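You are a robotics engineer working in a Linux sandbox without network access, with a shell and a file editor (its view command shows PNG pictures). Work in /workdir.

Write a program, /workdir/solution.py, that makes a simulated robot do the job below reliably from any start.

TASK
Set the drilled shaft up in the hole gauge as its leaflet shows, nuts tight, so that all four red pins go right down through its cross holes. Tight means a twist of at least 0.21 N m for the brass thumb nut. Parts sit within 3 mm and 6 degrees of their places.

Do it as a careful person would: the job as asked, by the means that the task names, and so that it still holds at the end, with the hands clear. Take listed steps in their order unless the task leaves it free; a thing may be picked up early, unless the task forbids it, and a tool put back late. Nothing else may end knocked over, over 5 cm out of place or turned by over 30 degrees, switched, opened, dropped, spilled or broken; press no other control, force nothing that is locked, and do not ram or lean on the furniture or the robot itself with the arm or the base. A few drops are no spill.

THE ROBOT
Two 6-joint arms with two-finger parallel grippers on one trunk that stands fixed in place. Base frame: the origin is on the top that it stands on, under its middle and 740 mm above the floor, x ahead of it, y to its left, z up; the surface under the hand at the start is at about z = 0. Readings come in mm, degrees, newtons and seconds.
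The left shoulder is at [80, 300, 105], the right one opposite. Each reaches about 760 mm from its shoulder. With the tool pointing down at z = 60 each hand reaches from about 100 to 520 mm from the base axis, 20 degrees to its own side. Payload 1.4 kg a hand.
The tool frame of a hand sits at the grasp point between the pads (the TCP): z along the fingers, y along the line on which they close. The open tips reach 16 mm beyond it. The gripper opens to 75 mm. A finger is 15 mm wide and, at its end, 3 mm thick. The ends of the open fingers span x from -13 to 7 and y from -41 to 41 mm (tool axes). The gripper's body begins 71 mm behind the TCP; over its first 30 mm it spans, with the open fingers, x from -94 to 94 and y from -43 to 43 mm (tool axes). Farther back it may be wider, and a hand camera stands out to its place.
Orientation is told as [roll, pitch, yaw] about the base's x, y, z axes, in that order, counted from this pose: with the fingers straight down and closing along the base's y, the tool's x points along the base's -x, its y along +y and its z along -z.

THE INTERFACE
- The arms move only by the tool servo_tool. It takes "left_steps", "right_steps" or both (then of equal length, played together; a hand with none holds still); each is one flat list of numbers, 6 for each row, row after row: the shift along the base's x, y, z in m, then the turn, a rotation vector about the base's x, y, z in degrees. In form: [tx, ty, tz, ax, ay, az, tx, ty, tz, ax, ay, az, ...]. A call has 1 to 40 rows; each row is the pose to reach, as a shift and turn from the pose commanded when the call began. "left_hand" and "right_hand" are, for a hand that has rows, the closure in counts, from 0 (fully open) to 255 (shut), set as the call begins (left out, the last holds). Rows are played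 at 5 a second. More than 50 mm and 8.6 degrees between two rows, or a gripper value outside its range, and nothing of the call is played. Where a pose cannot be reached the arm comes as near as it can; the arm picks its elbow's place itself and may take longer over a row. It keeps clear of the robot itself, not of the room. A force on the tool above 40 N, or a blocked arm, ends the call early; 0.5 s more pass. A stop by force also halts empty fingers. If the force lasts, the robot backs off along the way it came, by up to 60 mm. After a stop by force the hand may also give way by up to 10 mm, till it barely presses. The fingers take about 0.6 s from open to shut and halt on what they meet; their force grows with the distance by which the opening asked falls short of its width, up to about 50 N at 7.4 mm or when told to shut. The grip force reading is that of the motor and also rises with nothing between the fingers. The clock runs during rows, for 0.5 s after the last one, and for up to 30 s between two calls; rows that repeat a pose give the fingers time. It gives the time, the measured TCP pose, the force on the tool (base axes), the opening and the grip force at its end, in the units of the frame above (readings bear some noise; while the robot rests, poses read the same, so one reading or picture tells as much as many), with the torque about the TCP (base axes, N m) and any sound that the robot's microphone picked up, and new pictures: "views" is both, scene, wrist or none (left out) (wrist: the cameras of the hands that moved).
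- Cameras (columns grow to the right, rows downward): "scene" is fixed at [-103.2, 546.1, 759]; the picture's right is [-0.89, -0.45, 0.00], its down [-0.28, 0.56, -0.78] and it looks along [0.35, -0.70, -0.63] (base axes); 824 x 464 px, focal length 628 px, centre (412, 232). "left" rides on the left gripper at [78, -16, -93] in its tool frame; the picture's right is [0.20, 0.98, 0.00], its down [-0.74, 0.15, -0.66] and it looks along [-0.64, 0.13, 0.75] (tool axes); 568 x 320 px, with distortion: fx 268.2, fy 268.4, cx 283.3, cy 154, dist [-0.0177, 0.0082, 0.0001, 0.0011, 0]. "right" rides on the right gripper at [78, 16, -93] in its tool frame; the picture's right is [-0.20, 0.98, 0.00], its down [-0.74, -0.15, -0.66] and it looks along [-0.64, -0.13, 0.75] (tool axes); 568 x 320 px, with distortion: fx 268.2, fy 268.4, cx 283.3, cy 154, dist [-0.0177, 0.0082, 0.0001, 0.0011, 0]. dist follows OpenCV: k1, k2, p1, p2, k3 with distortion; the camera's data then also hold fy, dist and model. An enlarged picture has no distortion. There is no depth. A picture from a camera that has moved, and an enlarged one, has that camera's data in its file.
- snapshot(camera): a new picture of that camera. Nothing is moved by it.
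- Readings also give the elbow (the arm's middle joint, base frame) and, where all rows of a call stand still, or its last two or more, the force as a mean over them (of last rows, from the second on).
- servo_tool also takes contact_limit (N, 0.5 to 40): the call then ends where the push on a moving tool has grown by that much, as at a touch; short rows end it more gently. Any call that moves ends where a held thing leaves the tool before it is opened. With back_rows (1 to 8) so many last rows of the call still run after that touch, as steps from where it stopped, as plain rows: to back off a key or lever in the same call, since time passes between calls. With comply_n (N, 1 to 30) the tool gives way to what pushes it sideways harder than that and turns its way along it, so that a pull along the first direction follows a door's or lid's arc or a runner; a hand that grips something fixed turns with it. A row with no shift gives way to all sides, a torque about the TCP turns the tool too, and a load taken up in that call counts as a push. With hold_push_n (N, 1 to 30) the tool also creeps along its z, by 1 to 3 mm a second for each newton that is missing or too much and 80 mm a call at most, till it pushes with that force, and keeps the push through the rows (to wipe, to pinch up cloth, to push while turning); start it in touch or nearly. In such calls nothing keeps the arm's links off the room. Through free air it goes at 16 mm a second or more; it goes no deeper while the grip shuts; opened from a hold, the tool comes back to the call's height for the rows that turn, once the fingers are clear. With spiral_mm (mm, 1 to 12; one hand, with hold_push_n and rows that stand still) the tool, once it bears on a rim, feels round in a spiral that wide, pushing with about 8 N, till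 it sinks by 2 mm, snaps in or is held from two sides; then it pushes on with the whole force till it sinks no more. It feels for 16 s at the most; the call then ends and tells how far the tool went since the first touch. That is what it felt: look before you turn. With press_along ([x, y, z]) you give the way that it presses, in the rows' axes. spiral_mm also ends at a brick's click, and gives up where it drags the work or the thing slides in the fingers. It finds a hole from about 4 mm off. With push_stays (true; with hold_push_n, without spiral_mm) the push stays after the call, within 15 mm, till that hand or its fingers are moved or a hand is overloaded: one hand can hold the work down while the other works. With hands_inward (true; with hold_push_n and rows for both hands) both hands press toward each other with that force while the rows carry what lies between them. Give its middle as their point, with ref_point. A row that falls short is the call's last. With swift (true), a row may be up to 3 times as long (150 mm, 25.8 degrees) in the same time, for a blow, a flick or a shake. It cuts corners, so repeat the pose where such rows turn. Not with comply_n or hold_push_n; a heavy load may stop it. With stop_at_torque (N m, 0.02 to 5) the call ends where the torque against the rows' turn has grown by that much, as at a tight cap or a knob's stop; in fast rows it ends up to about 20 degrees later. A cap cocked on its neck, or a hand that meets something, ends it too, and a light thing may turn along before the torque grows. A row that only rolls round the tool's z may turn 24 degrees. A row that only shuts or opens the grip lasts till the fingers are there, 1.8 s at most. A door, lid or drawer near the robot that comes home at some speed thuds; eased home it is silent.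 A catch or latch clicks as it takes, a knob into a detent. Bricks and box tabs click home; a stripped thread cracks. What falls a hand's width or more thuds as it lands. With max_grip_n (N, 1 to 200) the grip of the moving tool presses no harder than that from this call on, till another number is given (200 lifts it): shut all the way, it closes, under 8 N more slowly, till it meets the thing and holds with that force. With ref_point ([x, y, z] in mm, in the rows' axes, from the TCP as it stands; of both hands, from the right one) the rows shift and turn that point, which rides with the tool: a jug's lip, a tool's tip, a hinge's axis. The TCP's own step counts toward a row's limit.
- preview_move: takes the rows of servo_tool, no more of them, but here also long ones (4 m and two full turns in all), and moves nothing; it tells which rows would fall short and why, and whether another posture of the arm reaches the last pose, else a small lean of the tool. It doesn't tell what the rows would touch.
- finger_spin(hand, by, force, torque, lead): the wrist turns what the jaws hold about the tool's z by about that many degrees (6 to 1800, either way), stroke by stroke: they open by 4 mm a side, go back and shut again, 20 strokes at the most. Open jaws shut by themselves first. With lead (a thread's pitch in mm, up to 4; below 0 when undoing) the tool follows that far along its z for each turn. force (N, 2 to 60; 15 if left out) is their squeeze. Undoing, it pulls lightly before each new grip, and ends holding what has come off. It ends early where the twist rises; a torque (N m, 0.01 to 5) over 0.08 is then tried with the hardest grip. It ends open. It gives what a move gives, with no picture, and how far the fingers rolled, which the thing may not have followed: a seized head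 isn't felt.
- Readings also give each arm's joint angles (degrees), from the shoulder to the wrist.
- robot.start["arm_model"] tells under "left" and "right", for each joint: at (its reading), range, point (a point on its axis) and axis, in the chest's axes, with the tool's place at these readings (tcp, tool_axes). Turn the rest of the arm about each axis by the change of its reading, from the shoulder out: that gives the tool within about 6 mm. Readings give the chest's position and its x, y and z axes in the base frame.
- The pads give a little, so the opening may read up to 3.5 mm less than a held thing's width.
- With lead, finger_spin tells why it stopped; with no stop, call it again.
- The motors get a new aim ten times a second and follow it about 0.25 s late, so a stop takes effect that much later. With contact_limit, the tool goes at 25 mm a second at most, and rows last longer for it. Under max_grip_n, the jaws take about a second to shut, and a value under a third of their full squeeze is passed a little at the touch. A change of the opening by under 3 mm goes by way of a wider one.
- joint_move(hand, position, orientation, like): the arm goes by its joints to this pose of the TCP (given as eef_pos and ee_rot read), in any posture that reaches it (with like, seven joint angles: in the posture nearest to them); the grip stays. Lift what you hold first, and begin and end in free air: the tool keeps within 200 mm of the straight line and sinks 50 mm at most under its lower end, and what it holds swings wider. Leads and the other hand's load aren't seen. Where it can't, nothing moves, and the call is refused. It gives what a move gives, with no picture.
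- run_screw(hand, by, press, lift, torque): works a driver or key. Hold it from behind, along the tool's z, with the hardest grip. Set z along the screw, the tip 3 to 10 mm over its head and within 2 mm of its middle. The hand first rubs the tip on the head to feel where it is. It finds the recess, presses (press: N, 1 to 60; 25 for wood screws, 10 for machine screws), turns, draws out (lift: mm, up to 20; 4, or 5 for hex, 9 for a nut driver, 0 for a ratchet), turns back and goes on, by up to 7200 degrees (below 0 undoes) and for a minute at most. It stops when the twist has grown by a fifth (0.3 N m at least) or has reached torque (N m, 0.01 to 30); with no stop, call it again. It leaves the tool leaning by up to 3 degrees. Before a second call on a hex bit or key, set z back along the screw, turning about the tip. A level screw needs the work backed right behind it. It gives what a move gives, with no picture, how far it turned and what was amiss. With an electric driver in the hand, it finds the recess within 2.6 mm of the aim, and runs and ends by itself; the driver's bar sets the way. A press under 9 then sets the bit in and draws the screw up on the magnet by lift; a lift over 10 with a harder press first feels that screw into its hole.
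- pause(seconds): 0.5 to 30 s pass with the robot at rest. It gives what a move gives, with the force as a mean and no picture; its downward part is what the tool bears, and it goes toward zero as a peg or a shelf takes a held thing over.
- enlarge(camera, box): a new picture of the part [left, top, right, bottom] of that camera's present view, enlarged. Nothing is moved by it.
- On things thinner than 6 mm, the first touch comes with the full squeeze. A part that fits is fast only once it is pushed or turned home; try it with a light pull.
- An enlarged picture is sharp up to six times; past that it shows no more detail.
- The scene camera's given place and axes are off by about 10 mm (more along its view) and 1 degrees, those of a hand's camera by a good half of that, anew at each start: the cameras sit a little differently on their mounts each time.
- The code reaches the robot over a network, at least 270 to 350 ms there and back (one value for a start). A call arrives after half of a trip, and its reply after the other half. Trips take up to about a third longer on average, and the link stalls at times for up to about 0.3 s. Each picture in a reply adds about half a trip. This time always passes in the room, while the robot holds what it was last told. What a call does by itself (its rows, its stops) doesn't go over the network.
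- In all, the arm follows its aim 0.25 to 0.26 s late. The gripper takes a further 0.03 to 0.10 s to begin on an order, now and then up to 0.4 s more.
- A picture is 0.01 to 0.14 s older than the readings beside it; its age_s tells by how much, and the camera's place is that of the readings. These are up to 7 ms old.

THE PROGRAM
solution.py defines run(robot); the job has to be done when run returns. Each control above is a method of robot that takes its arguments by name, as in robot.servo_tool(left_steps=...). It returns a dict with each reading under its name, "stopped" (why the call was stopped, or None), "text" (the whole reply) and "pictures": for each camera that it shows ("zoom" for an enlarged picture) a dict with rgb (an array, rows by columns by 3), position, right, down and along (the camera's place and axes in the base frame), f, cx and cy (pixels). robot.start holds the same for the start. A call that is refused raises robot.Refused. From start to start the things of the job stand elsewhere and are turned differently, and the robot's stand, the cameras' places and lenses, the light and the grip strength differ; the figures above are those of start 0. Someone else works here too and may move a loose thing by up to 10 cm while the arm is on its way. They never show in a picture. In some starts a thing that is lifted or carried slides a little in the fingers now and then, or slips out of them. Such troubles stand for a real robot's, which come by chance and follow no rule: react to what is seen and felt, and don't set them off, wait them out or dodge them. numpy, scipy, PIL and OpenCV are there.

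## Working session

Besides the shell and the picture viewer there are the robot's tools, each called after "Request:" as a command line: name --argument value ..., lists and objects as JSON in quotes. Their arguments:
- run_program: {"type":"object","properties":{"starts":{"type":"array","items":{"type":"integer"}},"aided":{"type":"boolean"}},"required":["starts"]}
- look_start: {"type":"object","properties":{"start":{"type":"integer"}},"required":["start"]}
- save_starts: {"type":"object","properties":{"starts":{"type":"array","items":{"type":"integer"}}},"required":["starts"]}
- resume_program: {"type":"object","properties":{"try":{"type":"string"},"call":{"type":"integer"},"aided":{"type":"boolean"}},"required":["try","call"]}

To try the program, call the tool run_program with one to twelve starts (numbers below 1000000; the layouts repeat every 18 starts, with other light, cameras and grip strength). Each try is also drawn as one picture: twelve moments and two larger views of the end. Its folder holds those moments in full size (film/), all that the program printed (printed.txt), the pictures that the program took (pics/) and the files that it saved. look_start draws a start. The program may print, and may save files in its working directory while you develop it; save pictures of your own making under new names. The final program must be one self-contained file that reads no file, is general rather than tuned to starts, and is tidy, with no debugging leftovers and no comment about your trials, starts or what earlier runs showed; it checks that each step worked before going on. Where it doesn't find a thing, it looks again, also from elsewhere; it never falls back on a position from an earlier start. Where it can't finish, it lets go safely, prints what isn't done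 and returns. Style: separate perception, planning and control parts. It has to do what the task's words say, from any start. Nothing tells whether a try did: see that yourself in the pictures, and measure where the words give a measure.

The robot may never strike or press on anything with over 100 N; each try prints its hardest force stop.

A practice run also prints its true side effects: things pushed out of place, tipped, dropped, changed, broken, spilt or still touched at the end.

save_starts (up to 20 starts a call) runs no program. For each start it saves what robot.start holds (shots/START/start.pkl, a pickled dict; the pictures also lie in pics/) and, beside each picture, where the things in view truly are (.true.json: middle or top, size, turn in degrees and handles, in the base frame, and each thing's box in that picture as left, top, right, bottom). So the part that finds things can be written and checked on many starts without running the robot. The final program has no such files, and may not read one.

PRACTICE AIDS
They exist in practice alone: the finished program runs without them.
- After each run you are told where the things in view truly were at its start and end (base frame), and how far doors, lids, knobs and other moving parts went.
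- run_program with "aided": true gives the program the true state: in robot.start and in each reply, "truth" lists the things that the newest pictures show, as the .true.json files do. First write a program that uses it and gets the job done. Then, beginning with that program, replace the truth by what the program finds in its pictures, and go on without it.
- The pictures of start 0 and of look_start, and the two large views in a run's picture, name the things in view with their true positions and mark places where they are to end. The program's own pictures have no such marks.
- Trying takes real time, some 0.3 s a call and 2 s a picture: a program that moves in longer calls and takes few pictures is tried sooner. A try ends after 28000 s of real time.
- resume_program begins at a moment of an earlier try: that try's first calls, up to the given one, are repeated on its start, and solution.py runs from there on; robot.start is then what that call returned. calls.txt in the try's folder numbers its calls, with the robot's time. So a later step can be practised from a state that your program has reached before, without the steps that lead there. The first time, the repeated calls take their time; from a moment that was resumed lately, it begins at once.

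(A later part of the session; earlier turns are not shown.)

Request:
run_program --starts '[159,169,171,172,173,174,175,176,177,178,179,180]'

```text
start 159: the program ran to its end; ended at 1560 s after 574 calls; force stops 0; side effects: none; picture: runs/044_start159/film.png
truly, at the start (base frame, mm): vee block middle [271.0, -298.0, 15.0], turned -167.0 degrees; drilled shaft middle [428.0, 50.0, 21.0], turned -88.0 degrees; gauge bar middle [446.0, -302.0, 6.0], turned 96.0 degrees; check pin middle [191.0, 206.0, 7.0], turned -87.0 degrees; check pin middle [362.0, 152.0, 30.0], turned 90.0 degrees; check pin middle [318.0, 108.0, 30.0], turned 90.0 degrees; check pin middle [362.0, 108.0, 30.0], turned 90.0 degrees; brass thumb nut middle [436.0, -150.0, 8.0], turned 85.0 degrees; brass thumb nut middle [327.0, -279.0, 8.0], turned -68.0 degrees; long pillar middle [382.0, 256.0, 52.0], turned 90.0 degrees; roller shaft middle [382.0, 368.0, 75.0], turned 90.0 degrees; thumb nut middle [322.0, 256.0, 16.0], turned 90.0 degrees; toothed pulley middle [322.0, 368.0, 15.0], turned 90.0 degrees; kitting board middle [292.0, 312.0, 17.0], turned -90.0 degrees; feed roller middle [262.0, 312.0, 19.0], turned 90.0 degrees; short sleeve middle [262.0, 368.0, 23.0], turned 90.0 degrees
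truly, at the end (base frame, mm): vee block middle [286.0, -121.0, 33.0], turned 90.0 degrees; vee block middle [287.0, 1.0, 33.0], turned -90.0 degrees; gauge bar middle [286.0, -60.0, 59.0], turned -90.0 degrees; check pin middle [287.0, -73.0, 60.0], turned 85.0 degrees; check pin middle [287.0, -47.0, 60.0], turned 24.0 degrees; check pin middle [287.0, -21.0, 60.0], turned 41.0 degrees; check pin middle [286.0, -98.0, 60.0], turned 35.0 degrees; brass thumb nut middle [286.0, -161.0, 73.0], turned 46.0 degrees; brass thumb nut middle [286.0, 41.0, 73.0], turned -21.0 degrees; roller shaft middle [382.0, 368.0, 75.0], turned 90.0 degrees; short sleeve middle [262.0, 368.0, 23.0], turned 90.0 degrees; feed unit base middle [261.0, 510.0, 63.0], turned -90.0 degrees; toothed pulley middle [322.0, 368.0, 15.0], turned 90.0 degrees; bronze bush middle [202.0, 368.0, 17.0], turned 90.0 degrees; feed roller middle [262.0, 312.0, 19.0], turned 90.0 degrees; top plate middle [381.0, 510.0, 5.0], turned -90.0 degrees
The shaft is set up, with all four pins down.

start 169: the program ran to its end; ended at 2234 s after 687 calls; force stops 0; side effects: none; picture: runs/044_start169/film.png
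truly, at the start (base frame, mm): vee block middle [149.0, -5.0, 15.0], turned 3.0 degrees; vee block middle [342.0, -423.0, 15.0], turned -33.0 degrees; drilled shaft middle [439.0, 120.0, 21.0], turned -85.0 degrees; gauge bar middle [427.0, -182.0, 6.0], turned 102.0 degrees; check pin middle [183.0, 211.0, 30.0], turned 90.0 degrees; check pin middle [237.0, 181.0, 30.0], turned 82.0 degrees; check pin middle [178.0, 126.0, 30.0], turned 159.0 degrees; check pin middle [351.0, 143.0, 7.0], turned 31.0 degrees; brass thumb nut middle [300.0, -261.0, 8.0], turned 61.0 degrees; brass thumb nut middle [236.0, -337.0, 8.0], turned 77.0 degrees; long pillar middle [381.0, 256.0, 52.0], turned 90.0 degrees; roller shaft middle [382.0, 368.0, 75.0], turned 90.0 degrees; toothed pulley middle [321.0, 368.0, 15.0], turned 90.0 degrees; kitting board middle [291.0, 312.0, 17.0], turned -90.0 degrees; feed roller middle [261.0, 312.0, 19.0], turned 90.0 degrees; short sleeve middle [261.0, 368.0, 23.0], turned 90.0 degrees
truly, at the end (base frame, mm): vee block middle [286.0, -121.0, 33.0], turned 90.0 degrees; vee block middle [286.0, 1.0, 33.0], turned 90.0 degrees; gauge bar middle [286.0, -60.0, 59.0], turned 90.0 degrees; check pin middle [170.0, 224.0, 7.0], turned -132.0 degrees; check pin middle [286.0, -21.0, 60.0], turned 98.0 degrees; check pin middle [180.0, 125.0, 30.0], turned 159.0 degrees; check pin middle [286.0, -47.0, 60.0], turned 88.0 degrees; brass thumb nut middle [286.0, 41.0, 73.0], turned 94.0 degrees; brass thumb nut middle [286.0, -161.0, 73.0], turned 154.0 degrees; feed unit base middle [261.0, 510.0, 63.0], turned -90.0 degrees; short sleeve middle [261.0, 368.0, 23.0], turned 90.0 degrees; roller shaft middle [382.0, 368.0, 75.0], turned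 90.0 degrees; toothed pulley middle [321.0, 368.0, 15.0], turned 90.0 degrees; bronze bush middle [201.0, 368.0, 17.0], turned 90.0 degrees; top plate middle [381.0, 510.0, 5.0], turned -90.0 degrees; kitting board middle [291.0, 312.0, 17.0], turned -90.0 degrees
Trying again: the right arm fell short of a pose
Trying again: the left arm fell short of a pose
Trying again: the left arm fell short of a pose
Stopping: too many tries at the pin 1
Not done: pin 1, pin 3

start 171: the program ran to its end; ended at 1363 s after 502 calls; force stops 0; side effects: none; picture: runs/044_start171/film.png
truly, at the start (base frame, mm): vee block middle [279.0, -271.0, 15.0], turned 31.0 degrees; vee block middle [160.0, -16.0, 15.0], turned 128.0 degrees; drilled shaft middle [399.0, 41.0, 21.0], turned -69.0 degrees; gauge bar middle [428.0, -210.0, 6.0], turned -90.0 degrees; check pin middle [151.0, 128.0, 7.0], turned 80.0 degrees; check pin middle [249.0, 144.0, 30.0], turned 89.0 degrees; check pin middle [204.0, 101.0, 30.0], turned 89.0 degrees; check pin middle [248.0, 100.0, 30.0], turned 89.0 degrees; brass thumb nut middle [361.0, -262.0, 8.0], turned 161.0 degrees; brass thumb nut middle [245.0, -389.0, 8.0], turned 60.0 degrees; long pillar middle [381.0, 256.0, 52.0], turned 90.0 degrees; roller shaft middle [381.0, 368.0, 75.0], turned 90.0 degrees; thumb nut middle [321.0, 256.0, 16.0], turned 90.0 degrees; kitting board middle [291.0, 312.0, 17.0], turned -90.0 degrees; feed roller middle [261.0, 312.0, 19.0], turned 90.0 degrees; top plate middle [382.0, 510.0, 5.0], turned -90.0 degrees
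truly, at the end (base frame, mm): vee block middle [287.0, -121.0, 33.0], turned 90.0 degrees; vee block middle [287.0, 1.0, 33.0], turned 90.0 degrees; gauge bar middle [287.0, -60.0, 59.0], turned -90.0 degrees; check pin middle [287.0, -99.0, 60.0], turned -101.0 degrees; check pin middle [286.0, -73.0, 60.0], turned 115.0 degrees; check pin middle [287.0, -21.0, 60.0], turned 170.0 degrees; check pin middle [287.0, -47.0, 60.0], turned 13.0 degrees; brass thumb nut middle [287.0, 41.0, 73.0], turned -161.0 degrees; brass thumb nut middle [286.0, -161.0, 73.0], turned 123.0 degrees; roller shaft middle [381.0, 368.0, 75.0], turned 90.0 degrees; feed roller middle [261.0, 312.0, 19.0], turned 90.0 degrees; kitting board middle [291.0, 312.0, 17.0], turned -90.0 degrees; feed roller middle [201.0, 312.0, 19.0], turned 90.0 degrees; thumb nut middle [321.0, 256.0, 16.0], turned 90.0 degrees; long pillar middle [382.0, 256.0, 52.0], turned 90.0 degrees; bronze bush middle [201.0, 256.0, 17.0], turned 90.0 degrees
The shaft is set up, with all four pins down.

start 172: the program ran to its end; ended at 1778 s after 641 calls; force stops 0; side effects: none; picture: runs/044_start172/film.png
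truly, at the start (base frame, mm): vee block middle [185.0, -234.0, 15.0], turned 62.0 degrees; vee block middle [279.0, -306.0, 15.0], turned -49.0 degrees; drilled shaft middle [415.0, 121.0, 21.0], turned -85.0 degrees; gauge bar middle [422.0, -131.0, 6.0], turned -96.0 degrees; check pin middle [117.0, 87.0, 7.0], turned -150.0 degrees; check pin middle [361.0, 234.0, 7.0], turned -172.0 degrees; check pin middle [280.0, 191.0, 30.0], turned 86.0 degrees; check pin middle [324.0, 188.0, 30.0], turned 86.0 degrees; brass thumb nut middle [268.0, -202.0, 8.0], turned -88.0 degrees; brass thumb nut middle [342.0, -257.0, 8.0], turned 89.0 degrees; long pillar middle [382.0, 306.0, 52.0], turned 90.0 degrees; thumb nut middle [322.0, 306.0, 16.0], turned 90.0 degrees; roller shaft middle [382.0, 418.0, 75.0], turned 90.0 degrees; pin holder middle [304.0, 211.0, 18.0], turned -94.0 degrees; kitting board middle [292.0, 362.0, 17.0], turned -90.0 degrees; toothed pulley middle [322.0, 418.0, 15.0], turned 90.0 degrees
truly, at the end (base frame, mm): vee block middle [289.0, -76.0, 33.0], turned 91.0 degrees; vee block middle [287.0, 45.0, 33.0], turned 91.0 degrees; gauge bar middle [288.0, -16.0, 59.0], turned -89.0 degrees; check pin middle [288.0, -29.0, 60.0], turned 89.0 degrees; check pin middle [288.0, -55.0, 60.0], turned 76.0 degrees; check pin middle [288.0, -3.0, 60.0], turned 1.0 degrees; check pin middle [287.0, 23.0, 60.0], turned 10.0 degrees; brass thumb nut middle [289.0, -116.0, 73.0], turned -59.0 degrees; brass thumb nut middle [286.0, 85.0, 73.0], turned 125.0 degrees; roller shaft middle [382.0, 418.0, 75.0], turned 90.0 degrees; short sleeve middle [262.0, 418.0, 23.0], turned 90.0 degrees; toothed pulley middle [322.0, 418.0, 15.0], turned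 90.0 degrees; feed roller middle [262.0, 362.0, 19.0], turned 90.0 degrees; feed unit base middle [261.0, 560.0, 63.0], turned -90.0 degrees; kitting board middle [292.0, 362.0, 17.0], turned -90.0 degrees; feed roller middle [202.0, 362.0, 19.0], turned 90.0 degrees
Trying again: the bar does not go into its seat
The shaft is set up, with all four pins down.

start 173: the program ran to its end; ended at 1510 s after 550 calls; force stops 0; side effects: none; picture: runs/044_start173/film.png
truly, at the start (base frame, mm): vee block middle [159.0, -168.0, 15.0], turned -79.0 degrees; vee block middle [193.0, -325.0, 15.0], turned 65.0 degrees; drilled shaft middle [450.0, 94.0, 21.0], turned -89.0 degrees; gauge bar middle [434.0, -146.0, 6.0], turned 80.0 degrees; check pin middle [279.0, 176.0, 30.0], turned 63.0 degrees; check pin middle [318.0, 156.0, 30.0], turned 63.0 degrees; check pin middle [259.0, 137.0, 30.0], turned 63.0 degrees; check pin middle [383.0, 51.0, 7.0], turned 51.0 degrees; brass thumb nut middle [240.0, -221.0, 8.0], turned 164.0 degrees; brass thumb nut middle [310.0, -228.0, 8.0], turned 129.0 degrees; long pillar middle [382.0, 256.0, 52.0], turned 90.0 degrees; roller shaft middle [382.0, 368.0, 75.0], turned 90.0 degrees; toothed pulley middle [322.0, 368.0, 15.0], turned 90.0 degrees; kitting board middle [292.0, 312.0, 17.0], turned -90.0 degrees; feed roller middle [262.0, 312.0, 19.0], turned 90.0 degrees; short sleeve middle [262.0, 368.0, 23.0], turned 90.0 degrees
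truly, at the end (base frame, mm): vee block middle [286.0, -121.0, 33.0], turned -90.0 degrees; vee block middle [286.0, 1.0, 33.0], turned 90.0 degrees; gauge bar middle [286.0, -60.0, 59.0], turned 90.0 degrees; check pin middle [286.0, -21.0, 60.0], turned 133.0 degrees; check pin middle [286.0, -99.0, 60.0], turned -133.0 degrees; check pin middle [286.0, -73.0, 60.0], turned 164.0 degrees; check pin middle [286.0, -47.0, 60.0], turned 96.0 degrees; brass thumb nut middle [286.0, -161.0, 73.0], turned -86.0 degrees; brass thumb nut middle [286.0, 41.0, 73.0], turned -149.0 degrees; roller shaft middle [382.0, 368.0, 75.0], turned 90.0 degrees; feed unit base middle [261.0, 510.0, 63.0], turned -90.0 degrees; short sleeve middle [262.0, 368.0, 23.0], turned 90.0 degrees; toothed pulley middle [322.0, 368.0, 15.0], turned 90.0 degrees; bronze bush middle [202.0, 368.0, 17.0], turned 90.0 degrees; top plate middle [381.0, 510.0, 5.0], turned -90.0 degrees; feed roller middle [262.0, 312.0, 19.0], turned 90.0 degrees
The shaft is set up, with all four pins down.

start 174: the program ran to its end; ended at 1486 s after 550 calls; force stops 0; side effects: none; picture: runs/044_start174/film.png
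truly, at the start (base frame, mm): vee block middle [189.0, -52.0, 15.0], turned -35.0 degrees; vee block middle [181.0, -184.0, 15.0], turned -9.0 degrees; drilled shaft middle [427.0, 120.0, 21.0], turned -91.0 degrees; gauge bar middle [421.0, -112.0, 6.0], turned -88.0 degrees; check pin middle [161.0, 227.0, 7.0], turned -25.0 degrees; check pin middle [352.0, 238.0, 30.0], turned 90.0 degrees; check pin middle [307.0, 194.0, 30.0], turned 90.0 degrees; check pin middle [359.0, 156.0, 7.0], turned -87.0 degrees; brass thumb nut middle [350.0, -234.0, 8.0], turned 46.0 degrees; long pillar middle [382.0, 306.0, 52.0], turned 90.0 degrees; thumb nut middle [322.0, 306.0, 16.0], turned 90.0 degrees; roller shaft middle [382.0, 418.0, 75.0], turned 90.0 degrees; pin holder middle [330.0, 216.0, 18.0], turned -90.0 degrees; kitting board middle [292.0, 362.0, 17.0], turned -90.0 degrees; toothed pulley middle [322.0, 418.0, 15.0], turned 90.0 degrees; feed roller middle [262.0, 362.0, 19.0], turned 90.0 degrees
truly, at the end (base frame, mm): vee block middle [286.0, -71.0, 33.0], turned -90.0 degrees; vee block middle [286.0, 51.0, 33.0], turned 90.0 degrees; gauge bar middle [286.0, -10.0, 59.0], turned -90.0 degrees; check pin middle [286.0, 3.0, 60.0], turned 11.0 degrees; check pin middle [286.0, 29.0, 60.0], turned 9.0 degrees; check pin middle [286.0, -23.0, 60.0], turned 30.0 degrees; check pin middle [286.0, -49.0, 60.0], turned 96.0 degrees; brass thumb nut middle [286.0, 91.0, 73.0], turned 76.0 degrees; roller shaft middle [382.0, 418.0, 75.0], turned 90.0 degrees; short sleeve middle [262.0, 418.0, 23.0], turned 90.0 degrees; toothed pulley middle [322.0, 418.0, 15.0], turned 90.0 degrees; bronze bush middle [202.0, 418.0, 17.0], turned 90.0 degrees;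 feed roller middle [262.0, 362.0, 19.0], turned 90.0 degrees; kitting board middle [292.0, 362.0, 17.0], turned -90.0 degrees; feed roller middle [202.0, 362.0, 19.0], turned 90.0 degrees; feed unit base middle [262.0, 560.0, 63.0], turned -90.0 degrees
Trying again: the left arm fell short of a pose
Trying again: a move was refused: row 8 steps farther than a row can; nothing moved
The shaft is set up, with all four pins down.

start 175: the program ran to its end; ended at 1538 s after 579 calls; force stops 0; side effects: none; picture: runs/044_start175/film.png
truly, at the start (base frame, mm): vee block middle [95.0, -25.0, 15.0], turned 60.0 degrees; vee block middle [157.0, -149.0, 15.0], turned -89.0 degrees; drilled shaft middle [432.0, 100.0, 21.0], turned -95.0 degrees; gauge bar middle [424.0, -193.0, 6.0], turned -93.0 degrees; check pin middle [224.0, 113.0, 7.0], turned -86.0 degrees; check pin middle [355.0, 192.0, 30.0], turned 96.0 degrees; check pin middle [316.0, 144.0, 30.0], turned 96.0 degrees; check pin middle [359.0, 148.0, 30.0], turned 96.0 degrees; brass thumb nut middle [254.0, -249.0, 8.0], turned -116.0 degrees; brass thumb nut middle [325.0, -288.0, 8.0], turned 12.0 degrees; long pillar middle [382.0, 256.0, 52.0], turned 90.0 degrees; roller shaft middle [382.0, 368.0, 75.0], turned 90.0 degrees; thumb nut middle [322.0, 256.0, 16.0], turned 90.0 degrees; toothed pulley middle [322.0, 368.0, 15.0], turned 90.0 degrees; kitting board middle [292.0, 312.0, 17.0], turned -90.0 degrees; feed roller middle [262.0, 312.0, 19.0], turned 90.0 degrees
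truly, at the end (base frame, mm): vee block middle [287.0, 1.0, 33.0], turned 90.0 degrees; vee block middle [287.0, -121.0, 33.0], turned -90.0 degrees; gauge bar middle [287.0, -60.0, 59.0], turned -90.0 degrees; check pin middle [287.0, -99.0, 60.0], turned 94.0 degrees; check pin middle [287.0, -73.0, 60.0], turned -99.0 degrees; check pin middle [286.0, -47.0, 60.0], turned 36.0 degrees; check pin middle [286.0, -21.0, 60.0], turned 156.0 degrees; brass thumb nut middle [286.0, -161.0, 73.0], turned -60.0 degrees; brass thumb nut middle [287.0, 41.0, 73.0], turned 56.0 degrees; roller shaft middle [382.0, 368.0, 75.0], turned 90.0 degrees; feed unit base middle [261.0, 510.0, 63.0], turned -90.0 degrees; short sleeve middle [262.0, 368.0, 23.0], turned 90.0 degrees; toothed pulley middle [322.0, 368.0, 15.0], turned 90.0 degrees; top plate middle [381.0, 510.0, 5.0], turned -90.0 degrees; feed roller middle [262.0, 312.0, 19.0], turned 90.0 degrees; kitting board middle [292.0, 312.0, 17.0], turned -90.0 degrees
The shaft is set up, with all four pins down.

start 176: the program ran to its end; ended at 1475 s after 550 calls; force stops 0; side effects: none; picture: runs/044_start176/film.png
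truly, at the start (base frame, mm): vee block middle [223.0, -275.0, 15.0], turned -134.0 degrees; vee block middle [288.0, -250.0, 15.0], turned 134.0 degrees; drilled shaft middle [427.0, 65.0, 21.0], turned -90.0 degrees; gauge bar middle [426.0, -209.0, 6.0], turned -92.0 degrees; check pin middle [154.0, 176.0, 7.0], turned -142.0 degrees; check pin middle [356.0, 183.0, 30.0], turned 97.0 degrees; check pin middle [317.0, 134.0, 30.0], turned 97.0 degrees; check pin middle [360.0, 118.0, 30.0], turned -61.0 degrees; brass thumb nut middle [368.0, -256.0, 8.0], turned -61.0 degrees; brass thumb nut middle [337.0, -345.0, 8.0], turned 13.0 degrees; long pillar middle [382.0, 256.0, 52.0], turned 90.0 degrees; roller shaft middle [382.0, 368.0, 75.0], turned 90.0 degrees; thumb nut middle [322.0, 256.0, 16.0], turned 90.0 degrees; toothed pulley middle [322.0, 368.0, 15.0], turned 90.0 degrees; kitting board middle [292.0, 312.0, 17.0], turned -90.0 degrees; feed roller middle [262.0, 312.0, 19.0], turned 90.0 degrees
truly, at the end (base frame, mm): vee block middle [286.0, -121.0, 33.0], turned -90.0 degrees; vee block middle [286.0, 1.0, 33.0], turned -90.0 degrees; gauge bar middle [287.0, -60.0, 59.0], turned -90.0 degrees; check pin middle [286.0, -73.0, 60.0], turned 77.0 degrees; check pin middle [286.0, -21.0, 60.0], turned 33.0 degrees; check pin middle [286.0, -98.0, 60.0], turned 44.0 degrees; check pin middle [286.0, -47.0, 60.0], turned -116.0 degrees; brass thumb nut middle [286.0, -161.0, 73.0], turned -27.0 degrees; brass thumb nut middle [286.0, 41.0, 73.0], turned 77.0 degrees; roller shaft middle [382.0, 368.0, 75.0], turned 90.0 degrees; short sleeve middle [262.0, 368.0, 23.0], turned 90.0 degrees; toothed pulley middle [322.0, 368.0, 15.0],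 turned 90.0 degrees; feed roller middle [262.0, 312.0, 19.0], turned 90.0 degrees; top plate middle [381.0, 510.0, 5.0], turned -90.0 degrees; kitting board middle [292.0, 312.0, 17.0], turned -90.0 degrees; feed roller middle [202.0, 312.0, 19.0], turned 90.0 degrees
The shaft is set up, with all four pins down.

start 177: the program ran to its end; ended at 1443 s after 541 calls; force stops 0; side effects: none; picture: runs/044_start177/film.png
truly, at the start (base frame, mm): vee block middle [176.0, -199.0, 15.0], turned 68.0 degrees; vee block middle [271.0, -298.0, 15.0], turned -167.0 degrees; drilled shaft middle [428.0, 50.0, 21.0], turned -88.0 degrees; gauge bar middle [446.0, -302.0, 6.0], turned 96.0 degrees; check pin middle [191.0, 206.0, 7.0], turned -87.0 degrees; check pin middle [318.0, 108.0, 30.0], turned 90.0 degrees; check pin middle [362.0, 108.0, 30.0], turned 90.0 degrees; brass thumb nut middle [436.0, -150.0, 8.0], turned 85.0 degrees; brass thumb nut middle [327.0, -279.0, 8.0], turned -68.0 degrees; long pillar middle [382.0, 256.0, 52.0], turned 90.0 degrees; roller shaft middle [382.0, 368.0, 75.0], turned 90.0 degrees; toothed pulley middle [322.0, 368.0, 15.0], turned 90.0 degrees; kitting board middle [292.0, 312.0, 17.0], turned -90.0 degrees; feed roller middle [262.0, 312.0, 19.0], turned 90.0 degrees; short sleeve middle [262.0, 368.0, 23.0], turned 90.0 degrees; pin holder middle [340.0, 130.0, 18.0], turned -90.0 degrees
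truly, at the end (base frame, mm): vee block middle [286.0, -121.0, 33.0], turned 90.0 degrees; vee block middle [286.0, 1.0, 33.0], turned -90.0 degrees; gauge bar middle [287.0, -60.0, 59.0], turned -90.0 degrees; check pin middle [286.0, -73.0, 60.0], turned 84.0 degrees; check pin middle [286.0, -47.0, 60.0], turned 29.0 degrees; check pin middle [286.0, -99.0, 60.0], turned 3.0 degrees; check pin middle [286.0, -21.0, 60.0], turned 28.0 degrees; brass thumb nut middle [286.0, -161.0, 73.0], turned 28.0 degrees; brass thumb nut middle [286.0, 41.0, 73.0], turned -20.0 degrees; short sleeve middle [262.0, 368.0, 23.0], turned 90.0 degrees; kitting board middle [292.0, 312.0, 17.0], turned -90.0 degrees; feed roller middle [202.0, 312.0, 19.0], turned 90.0 degrees; thumb nut middle [322.0, 256.0, 16.0], turned 90.0 degrees; long pillar middle [382.0, 256.0, 52.0], turned 90.0 degrees; feed roller leaflet middle [570.0, 510.0, 133.0], turned -90.0 degrees; navy work shirt middle [111.0, -686.0, 18.0]
The shaft is set up, with all four pins down.

start 178: the program ran to its end; ended at 1750 s after 638 calls; force stops 0; side effects: none; picture: runs/044_start178/film.png
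truly, at the start (base frame, mm): vee block middle [126.0, -492.0, 15.0], turned 1.0 degrees; vee block middle [261.0, -485.0, 15.0], turned -51.0 degrees; drilled shaft middle [427.0, -135.0, 21.0], turned -90.0 degrees; gauge bar middle [414.0, -389.0, 6.0], turned -94.0 degrees; check pin middle [149.0, -4.0, 7.0], turned 162.0 degrees; check pin middle [292.0, 3.0, 30.0], turned -14.0 degrees; check pin middle [103.0, -169.0, 7.0], turned -123.0 degrees; check pin middle [378.0, -78.0, 7.0], turned 158.0 degrees; brass thumb nut middle [319.0, -424.0, 8.0], turned 101.0 degrees; brass thumb nut middle [336.0, -487.0, 8.0], turned -2.0 degrees; top plate middle [382.0, 310.0, 5.0], turned -90.0 degrees; roller shaft middle [382.0, 168.0, 75.0], turned 90.0 degrees; hole gauge base middle [286.0, -260.0, 39.0], turned -90.0 degrees; roller shaft middle [382.0, 452.0, 75.0], turned 90.0 degrees; feed roller leaflet middle [570.0, 310.0, 133.0], turned -90.0 degrees; feed unit base middle [261.0, 310.0, 63.0], turned -90.0 degrees
truly, at the end (base frame, mm): vee block middle [286.0, -199.0, 33.0], turned 90.0 degrees; vee block middle [286.0, -321.0, 33.0], turned -90.0 degrees; gauge bar middle [286.0, -260.0, 59.0], turned 90.0 degrees; check pin middle [287.0, -220.0, 60.0], turned 69.0 degrees; check pin middle [286.0, -272.0, 60.0], turned 103.0 degrees; check pin middle [286.0, -299.0, 60.0], turned 20.0 degrees; check pin middle [286.0, -247.0, 60.0], turned 81.0 degrees; brass thumb nut middle [286.0, -159.0, 73.0], turned -165.0 degrees; brass thumb nut middle [286.0, -361.0, 73.0], turned -73.0 degrees; top plate middle [382.0, 310.0, 5.0], turned -90.0 degrees; hole gauge base middle [286.0, -260.0, 39.0], turned -90.0 degrees; roller shaft middle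 [382.0, 168.0, 75.0], turned 90.0 degrees; short sleeve middle [262.0, 168.0, 23.0], turned 90.0 degrees; toothed pulley middle [322.0, 168.0, 15.0], turned 90.0 degrees; bronze bush middle [202.0, 168.0, 17.0], turned 90.0 degrees; feed roller leaflet middle [570.0, 310.0, 133.0], turned -90.0 degrees
Trying again: the thumb nut is not seen between the fingers
Trying again: the pin 2 does not go into its seat
The shaft is set up, with all four pins down.

start 179: the program ran to its end; ended at 1981 s after 739 calls; force stops 0; side effects: none; picture: runs/044_start179/film.png
truly, at the start (base frame, mm): vee block middle [177.0, 35.0, 15.0], turned -80.0 degrees; vee block middle [212.0, -288.0, 15.0], turned 24.0 degrees; drilled shaft middle [410.0, 111.0, 21.0], turned -91.0 degrees; gauge bar middle [407.0, -158.0, 6.0], turned 87.0 degrees; check pin middle [178.0, 150.0, 7.0], turned -144.0 degrees; check pin middle [364.0, 208.0, 29.0], turned -156.0 degrees; check pin middle [174.0, 84.0, 7.0], turned 55.0 degrees; check pin middle [352.0, 156.0, 30.0], turned 101.0 degrees; brass thumb nut middle [187.0, -204.0, 8.0], turned 44.0 degrees; brass thumb nut middle [356.0, -253.0, 8.0], turned 88.0 degrees; long pillar middle [381.0, 256.0, 52.0], turned 90.0 degrees; roller shaft middle [381.0, 368.0, 75.0], turned 90.0 degrees; thumb nut middle [321.0, 256.0, 16.0], turned 90.0 degrees; toothed pulley middle [321.0, 368.0, 15.0], turned 90.0 degrees; kitting board middle [291.0, 312.0, 17.0], turned -90.0 degrees; feed roller middle [261.0, 312.0, 19.0], turned 90.0 degrees
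truly, at the end (base frame, mm): vee block middle [286.0, 1.0, 33.0], turned -90.0 degrees; vee block middle [286.0, -121.0, 33.0], turned -90.0 degrees; gauge bar middle [286.0, -60.0, 59.0], turned 90.0 degrees; check pin middle [286.0, -47.0, 60.0], turned 100.0 degrees; check pin middle [286.0, -73.0, 60.0], turned 26.0 degrees; check pin middle [286.0, -99.0, 60.0], turned 100.0 degrees; check pin middle [286.0, -21.0, 60.0], turned 56.0 degrees; brass thumb nut middle [286.0, -161.0, 73.0], turned 95.0 degrees; brass thumb nut middle [286.0, 41.0, 73.0], turned -149.0 degrees; feed unit base middle [261.0, 510.0, 63.0], turned -90.0 degrees; short sleeve middle [261.0, 368.0, 23.0], turned 90.0 degrees; roller shaft middle [381.0, 368.0, 75.0], turned 90.0 degrees; toothed pulley middle [321.0, 368.0, 15.0], turned 90.0 degrees; bronze bush middle [201.0, 368.0, 17.0], turned 90.0 degrees; top plate middle [381.0, 510.0, 5.0], turned -90.0 degrees; feed roller middle [261.0, 312.0, 19.0], turned 90.0 degrees
Trying again: the right arm fell short of a pose
Trying again: the right arm was stopped in row 14 (right hand): the held thing left the tool; the commanded pose is now the measured one
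Trying again: the right arm was stopped in row 9 (right hand): the held thing left the tool; the commanded pose is now the measured one
Trying again: the right arm was stopped in row 7 (right hand): the held thing left the tool; the commanded pose is now the measured one
The shaft is set up, with all four pins down.

start 180: the program ran to its end; ended at 1484 s after 544 calls; force stops 0; side effects: none; picture: runs/044_start180/film.png
truly, at the start (base frame, mm): vee block middle [157.0, -589.0, 15.0], turned -4.0 degrees; vee block middle [190.0, -242.0, 15.0], turned -93.0 degrees; drilled shaft middle [424.0, -240.0, 21.0], turned -82.0 degrees; gauge bar middle [404.0, -483.0, 6.0], turned -99.0 degrees; check pin middle [372.0, -124.0, 7.0], turned -177.0 degrees; check pin middle [372.0, -155.0, 7.0], turned 88.0 degrees; brass thumb nut middle [296.0, -565.0, 8.0], turned 57.0 degrees; brass thumb nut middle [350.0, -641.0, 8.0], turned 47.0 degrees; roller shaft middle [382.0, 352.0, 75.0], turned 90.0 degrees; single shaft rest middle [424.0, -240.0, 12.0], turned -82.0 degrees; toothed pulley middle [322.0, 352.0, 15.0], turned 90.0 degrees; top plate middle [382.0, 210.0, 5.0], turned -90.0 degrees; hole gauge base middle [287.0, -360.0, 39.0], turned -90.0 degrees; short sleeve middle [262.0, 352.0, 23.0], turned 90.0 degrees; long pillar middle [382.0, 464.0, 52.0], turned 90.0 degrees; hole gauge leaflet middle [572.0, -368.0, 133.0], turned -91.0 degrees
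truly, at the end (base frame, mm): vee block middle [287.0, -421.0, 33.0], turned -90.0 degrees; vee block middle [287.0, -299.0, 33.0], turned -90.0 degrees; drilled shaft middle [287.0, -360.0, 44.0], turned 90.0 degrees; gauge bar middle [287.0, -360.0, 59.0], turned -90.0 degrees; check pin middle [287.0, -399.0, 60.0], turned 118.0 degrees; check pin middle [286.0, -321.0, 60.0], turned 51.0 degrees; check pin middle [287.0, -373.0, 60.0], turned -24.0 degrees; check pin middle [287.0, -347.0, 60.0], turned 179.0 degrees; brass thumb nut middle [287.0, -259.0, 73.0], turned 149.0 degrees; brass thumb nut middle [287.0, -461.0, 73.0], turned -88.0 degrees; feed roller middle [262.0, 408.0, 19.0], turned 90.0 degrees; thumb nut middle [322.0, 464.0, 16.0], turned 90.0 degrees; long pillar middle [382.0, 464.0, 52.0], turned 90.0 degrees; bronze bush middle [202.0, 464.0, 17.0], turned 90.0 degrees; kitting board middle [292.0, 408.0, 17.0], turned -90.0 degrees; feed roller middle [202.0, 408.0, 19.0], turned 90.0 degrees
The shaft is set up, with all four pins down.
```

```bash
cd /workdir; cmp solution.py dev/final_044.py && echo same; wc -l solution.py; ls runs | tail -15; ls runs/044_start174/pics | tail -20; ls runs/044_start174
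```

```text
same
2549 solution.py
043_start168
043_start169
043_start170
044_start159
044_start169
044_start171
044_start172
044_start173
044_start174
044_start175
044_start176
044_start177
044_start178
044_start179
044_start180
599_left.json
599_left.png
600_zoom.json
600_zoom.png
601_left.json
601_left.png
602_zoom.json
602_zoom.png
603_left.json
603_left.png
604_zoom.json
604_zoom.png
605_left.json
605_left.png
606_zoom.json
606_zoom.png
607_left.json
607_left.png
608_zoom.json
608_zoom.png
calls.txt
film
film.png
pics
printed.txt
solution.py
```

```bash
cd /workdir; cat runs/044_start169/printed.txt | tail -40; cat dev/mont.py; ls dev
```

```text
Trying again: the right arm fell short of a pose
Trying again: the left arm fell short of a pose
Trying again: the left arm fell short of a pose
Stopping: too many tries at the pin 1
Not done: pin 1, pin 3
import sys
from PIL import Image,ImageDraw
def mont(files,out,cols=2,scale=1):
    ims=[Image.open(f).convert('RGB') for f in files]
    ims=[i.resize((int(i.width*scale),int(i.height*scale)),Image.LANCZOS) if scale!=1 else i for i in ims]
    w=max(i.width for i in ims);h=max(i.height for i in ims)
    W=Image.new('RGB',(w*cols,h*((len(ims)+cols-1)//cols)))
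    for k,i in enumerate(ims):
        W.paste(i,((k%cols)*w,(k//cols)*h)); ImageDraw.Draw(W).text(((k%cols)*w+3,(k//cols)*h+3),files[k].split('/')[-1],fill=(255,0,255))
    W.save(out)
if __name__=='__main__':
    mont(sys.argv[4:],'/workdir/pics/'+sys.argv[1]+'.png',int(sys.argv[2]),float(sys.argv[3]))
__pycache__
baseobs.pkl
build.py
carries.pkl
dbg.py
e1.py
e2.py
e3.py
e4.py
e5.py
e6.py
e7.py
ed.py
exp.py
f.sh
final.py
final_035.py
final_041.py
final_044.py
finger.pkl
finger2.pkl
flip.pkl
harness.py
kin.py
kin0.py
lg.sh
lib.py
lib_old.py
mont.py
nutviews.pkl
o1.txt
o2.txt
o3.txt
pv.py
self.pkl
self3.pkl
self6.pkl
sol.sh
src
src_013
src_015
src_017
src_027
src_032
src_034
src_038
src_041
src_044
t_159.py
t_159b.py
t_159c.py
t_169.py
t_a.py
t_arm.py
t_arm2.py
t_b.py
t_bar.py
t_base.py
t_c.py
t_col.py
t_det.py
t_finger.py
t_finger0.py
t_finger2.py
t_flip.py
t_flip2.py
t_g.py
t_h.py
t_h2.py
t_j.py
t_j1.py
t_mc.py
t_nf2.py
t_nf3.py
t_nf4.py
t_nf5.py
t_nf6.py
t_nf7.py
t_nf8.py
t_nflip.py
t_p2.py
t_p3.py
t_p4.py
t_parts.py
t_plan.py
t_q.py
t_r.py
t_r2.py
t_r3.py
t_self.py
t_self2.py
t_self3.py
t_self4.py
t_self5.py
t_self6.py
t_self7.py
t_show.py
tmp_ed.py
truth.py
vw.py
```

```bash
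cd /workdir; ls runs/044_start174/film; cat runs/044_start174/printed.txt; tail -30 runs/044_start174/calls.txt | cut -c1-200; ls runs/044_start174/pics/*.png | tail -40 | xargs -n1 basename | tr '\n' ' '
```

```text
00_0s.png
01_50s.png
02_107s.png
03_154s.png
04_234s.png
05_327s.png
06_519s.png
07_717s.png
08_889s.png
09_1047s.png
10_1310s.png
11_1486s.png
Trying again: the left arm fell short of a pose
Trying again: a move was refused: row 8 steps farther than a row can; nothing moved
The shaft is set up, with all four pins down.
520 1418.3 s servo_tool
521 1422.5 s servo_tool
522 1423.0 s enlarge
523 1428.3 s servo_tool
524 1428.8 s enlarge
525 1432.8 s servo_tool
526 1433.3 s enlarge
527 1436.9 s servo_tool
528 1437.4 s enlarge
529 1440.9 s servo_tool
530 1441.4 s enlarge
531 1445.4 s servo_tool
532 1445.9 s enlarge
533 1450.2 s servo_tool
534 1450.7 s enlarge
535 1454.1 s servo_tool
536 1454.7 s enlarge
537 1457.7 s servo_tool
538 1459.3 s servo_tool
539 1462.1 s servo_tool
540 1462.7 s enlarge
541 1466.6 s servo_tool
542 1467.3 s enlarge
543 1469.1 s servo_tool
544 1469.8 s enlarge
545 1472.6 s servo_tool
546 1473.2 s enlarge
547 1476.2 s servo_tool
548 1476.7 s enlarge
549 1485.7 s servo_tool
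560_left.png 561_zoom.png 562_left.png 563_zoom.png 566_left.png 567_zoom.png 568_left.png 569_zoom.png 572_left.png 573_zoom.png 574_left.png 575_zoom.png 577_left.png 578_zoom.png 580_left.png 581_zoom.png 582_left.png 583_zoom.png 584_left.png 585_zoom.png 586_left.png 587_zoom.png 588_left.png 589_zoom.png 590_left.png 591_zoom.png 592_left.png 593_zoom.png 594_left.png 595_zoom.png 599_left.png 600_zoom.png 601_left.png 602_zoom.png 603_left.png 604_zoom.png 605_left.png 606_zoom.png 607_left.png 608_zoom.png 
```

View /workdir/runs/044_start174/film.png

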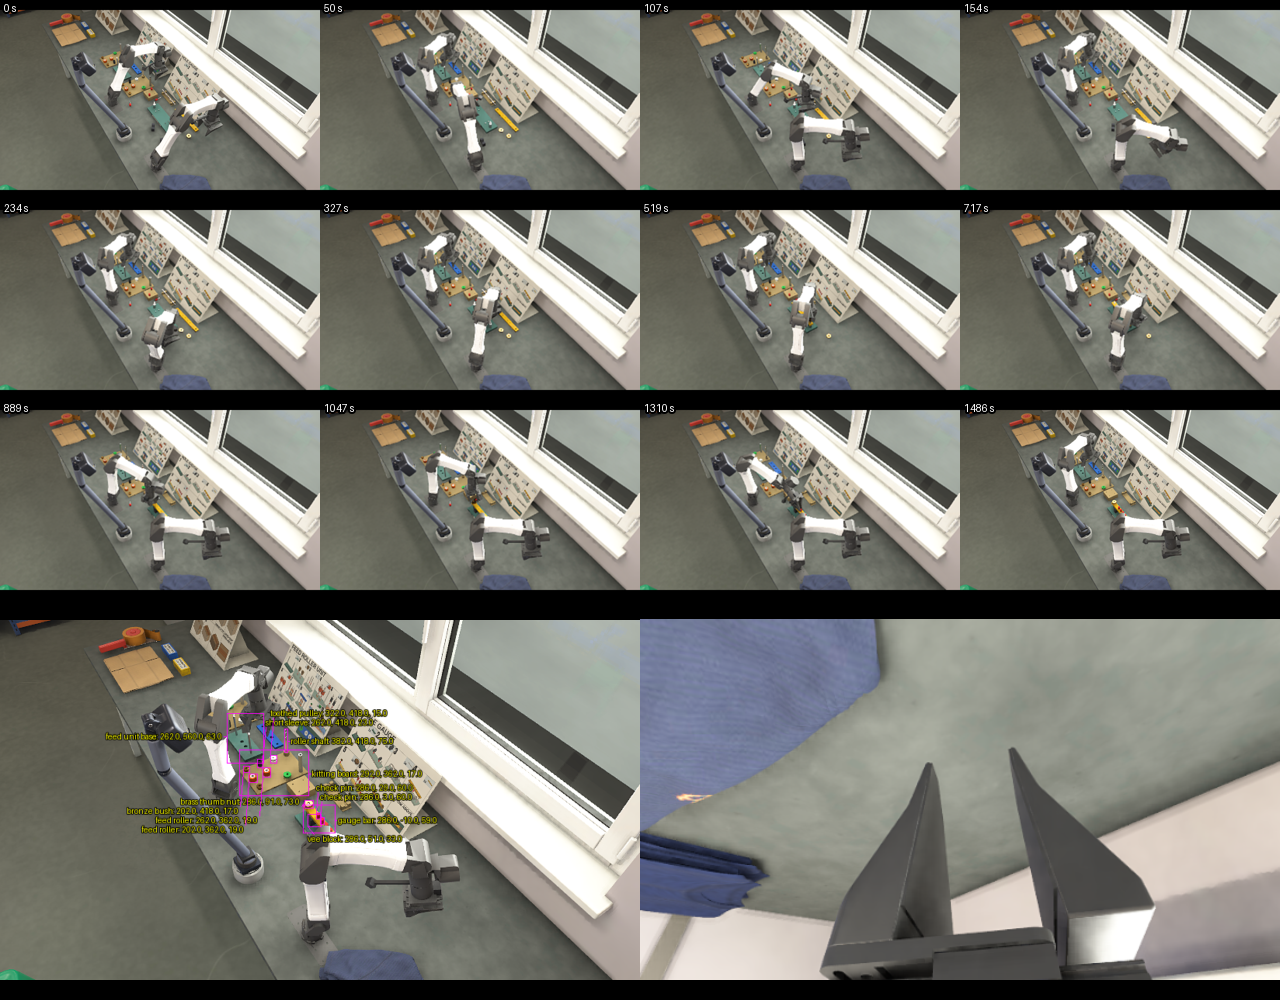

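```bash
cd /workdir/dev; P=../runs/044_start174/pics; python3 mont.py a 2 1.1 $P/599_left.png $P/600_zoom.png $P/603_left.png $P/604_zoom.png $P/607_left.png $P/608_zoom.png
```

```text
(no output)
```

View /workdir/pics/a.png

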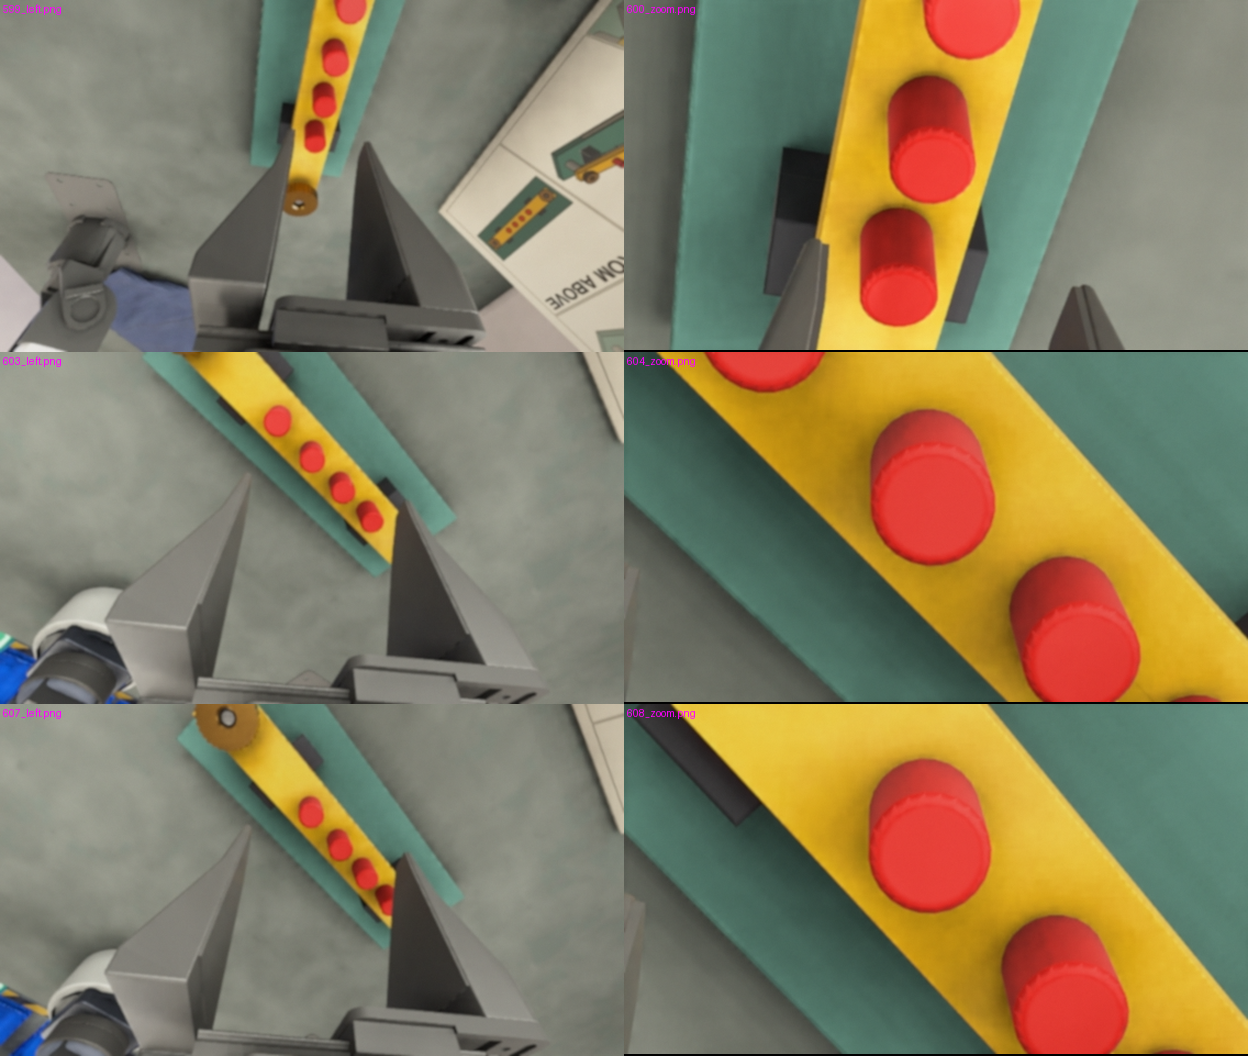

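```bash
cd /workdir; ls dev/src; wc -l dev/src/*; cat dev/build.py; cat dev/sol.sh; cat dev/t_169.py; grep -n "fell short" -n solution.py; tail -70 runs/044_start169/calls.txt | awk '{printf "%s %s %s; ", $1,$2,$4}'
```

```text
00_head.py
10_geometry.py
20_shape.py
25_hand.py
30_parts.py
40_bench.py
50_routes.py
55_plan.py
60_control.py
70_job.py
    21 dev/src/00_head.py
   158 dev/src/10_geometry.py
   335 dev/src/20_shape.py
   155 dev/src/25_hand.py
   190 dev/src/30_parts.py
   509 dev/src/40_bench.py
   213 dev/src/50_routes.py
   286 dev/src/55_plan.py
   167 dev/src/60_control.py
   545 dev/src/70_job.py
  2579 total
import glob,sys,re
src=''.join(open(f).read() for f in sorted(glob.glob('/workdir/dev/src/*.py'))).rstrip()+'\n'
open('/workdir/dev/lib.py','w').write(src)
final=''.join(l for l in src.splitlines(True) if '#DEV' not in l)
open('/workdir/dev/final.py','w').write(final)
compile(final,'final.py','exec');compile(src,'lib.py','exec')
assert 'trace(' not in final and 'TRACE' not in final and ' log(' not in final
#!/bin/bash
cd /workdir/dev; python3 build.py
if [ -z "$1" ]; then L="from harness import run"; else L="import harness; run=harness.resume('/workdir/runs/$1/state_$2.pkl')"; fi
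printf "import sys\nsys.path.insert(0,'/workdir/dev')\n$L\n" > /workdir/solution.py
cd /workdir; python3 -c "import solution"
from dbg import *
import lib,time
def setup(x,y,yaw):
    b=Bench(pose((286.5,-60,0),rot_z(-90)))
    for s in SEATS:
        if s.name!='pin 3': b.mark(s,True)
    t=Thing(PIN,pose((x,y,7),rot_z(yaw)@rot_y(90))@pose(5*Z));b.loose=[t,Thing(HOLDER,pose((256,156,0),rot_z(82)))]
    return b,t
models={s:ArmModel(s) for s in SIDE};seat=[s for s in SEATS if s.name=='pin 3']
if __name__=='__main__':
  for yaw in(85,95,105):
    b,t=setup(152,230,yaw);t0=time.time()
    print(yaw,t.heart,'takes',len(holds_at(models,PIN,t.pose,obstacles_of(b,t),LIFT)),'without obstacles',[(k[0],round(h.cost),round(angle_between((h.pose@k[1].tool)[:3,2],-Z)),models[k[0]].joints(h.pose@k[1].tool).round(),models[k[0]].gaps(models[k[0]].joints(h.pose@k[1].tool),hand_spheres(21),obstacles_of(b,t)).round()[:9]) for k,h in holds_at(models,PIN,t.pose,Obstacles(ROBOT_BOXES),LIFT).items()][:4])
    m=plan_move(models,b,seat);print(m and (m.side,m.cost,m.grip.width,m.put.pose[:3,3]),time.time()-t0)
1939:                raise Trouble("the %s arm fell short of a pose" % self.side)
618 1937.4 enlarge; 619 1945.5 servo_tool; 620 1951.0 servo_tool; 621 1951.7 enlarge; 622 1952.3 enlarge; 623 1953.0 enlarge; 624 1953.7 enlarge; 625 1969.8 servo_tool; 626 1977.6 servo_tool; 627 1978.2 enlarge; 628 1986.2 servo_tool; 629 1991.5 servo_tool; 630 1992.1 enlarge; 631 1992.7 enlarge; 632 1993.4 enlarge; 633 1994.1 enlarge; 634 1994.6 enlarge; 635 2011.9 servo_tool; 636 2019.6 servo_tool; 637 2020.1 enlarge; 638 2028.2 servo_tool; 639 2033.7 servo_tool; 640 2034.3 enlarge; 641 2034.9 enlarge; 642 2035.6 enlarge; 643 2036.3 enlarge; 644 2052.4 servo_tool; 645 2060.2 servo_tool; 646 2060.8 enlarge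; 647 2068.8 servo_tool; 648 2074.2 servo_tool; 649 2074.9 enlarge; 650 2075.4 enlarge; 651 2076.1 enlarge; 652 2076.9 enlarge; 653 2077.5 enlarge; 654 2078.2 enlarge; 655 2095.4 servo_tool; 656 2103.1 servo_tool; 657 2103.6 enlarge; 658 2111.7 servo_tool; 659 2117.2 servo_tool; 660 2117.8 enlarge; 661 2118.3 enlarge; 662 2119.0 enlarge; 663 2119.7 enlarge; 664 2136.1 servo_tool; 665 2143.8 servo_tool; 666 2144.4 enlarge; 667 2152.6 servo_tool; 668 2157.9 servo_tool; 669 2158.6 enlarge; 670 2159.1 enlarge; 671 2159.8 enlarge; 672 2160.6 enlarge; 673 2161.1 enlarge; 674 2161.9 enlarge; 675 2179.7 servo_tool; 676 2187.5 servo_tool; 677 2187.9 enlarge; 678 2196.1 servo_tool; 679 2201.6 servo_tool; 680 2202.3 enlarge; 681 2202.8 enlarge; 682 2203.5 enlarge; 683 2204.1 enlarge; 684 2217.8 servo_tool; 685 2225.5 servo_tool; 686 2226.0 enlarge; 687 2234.0 servo_tool; 
```

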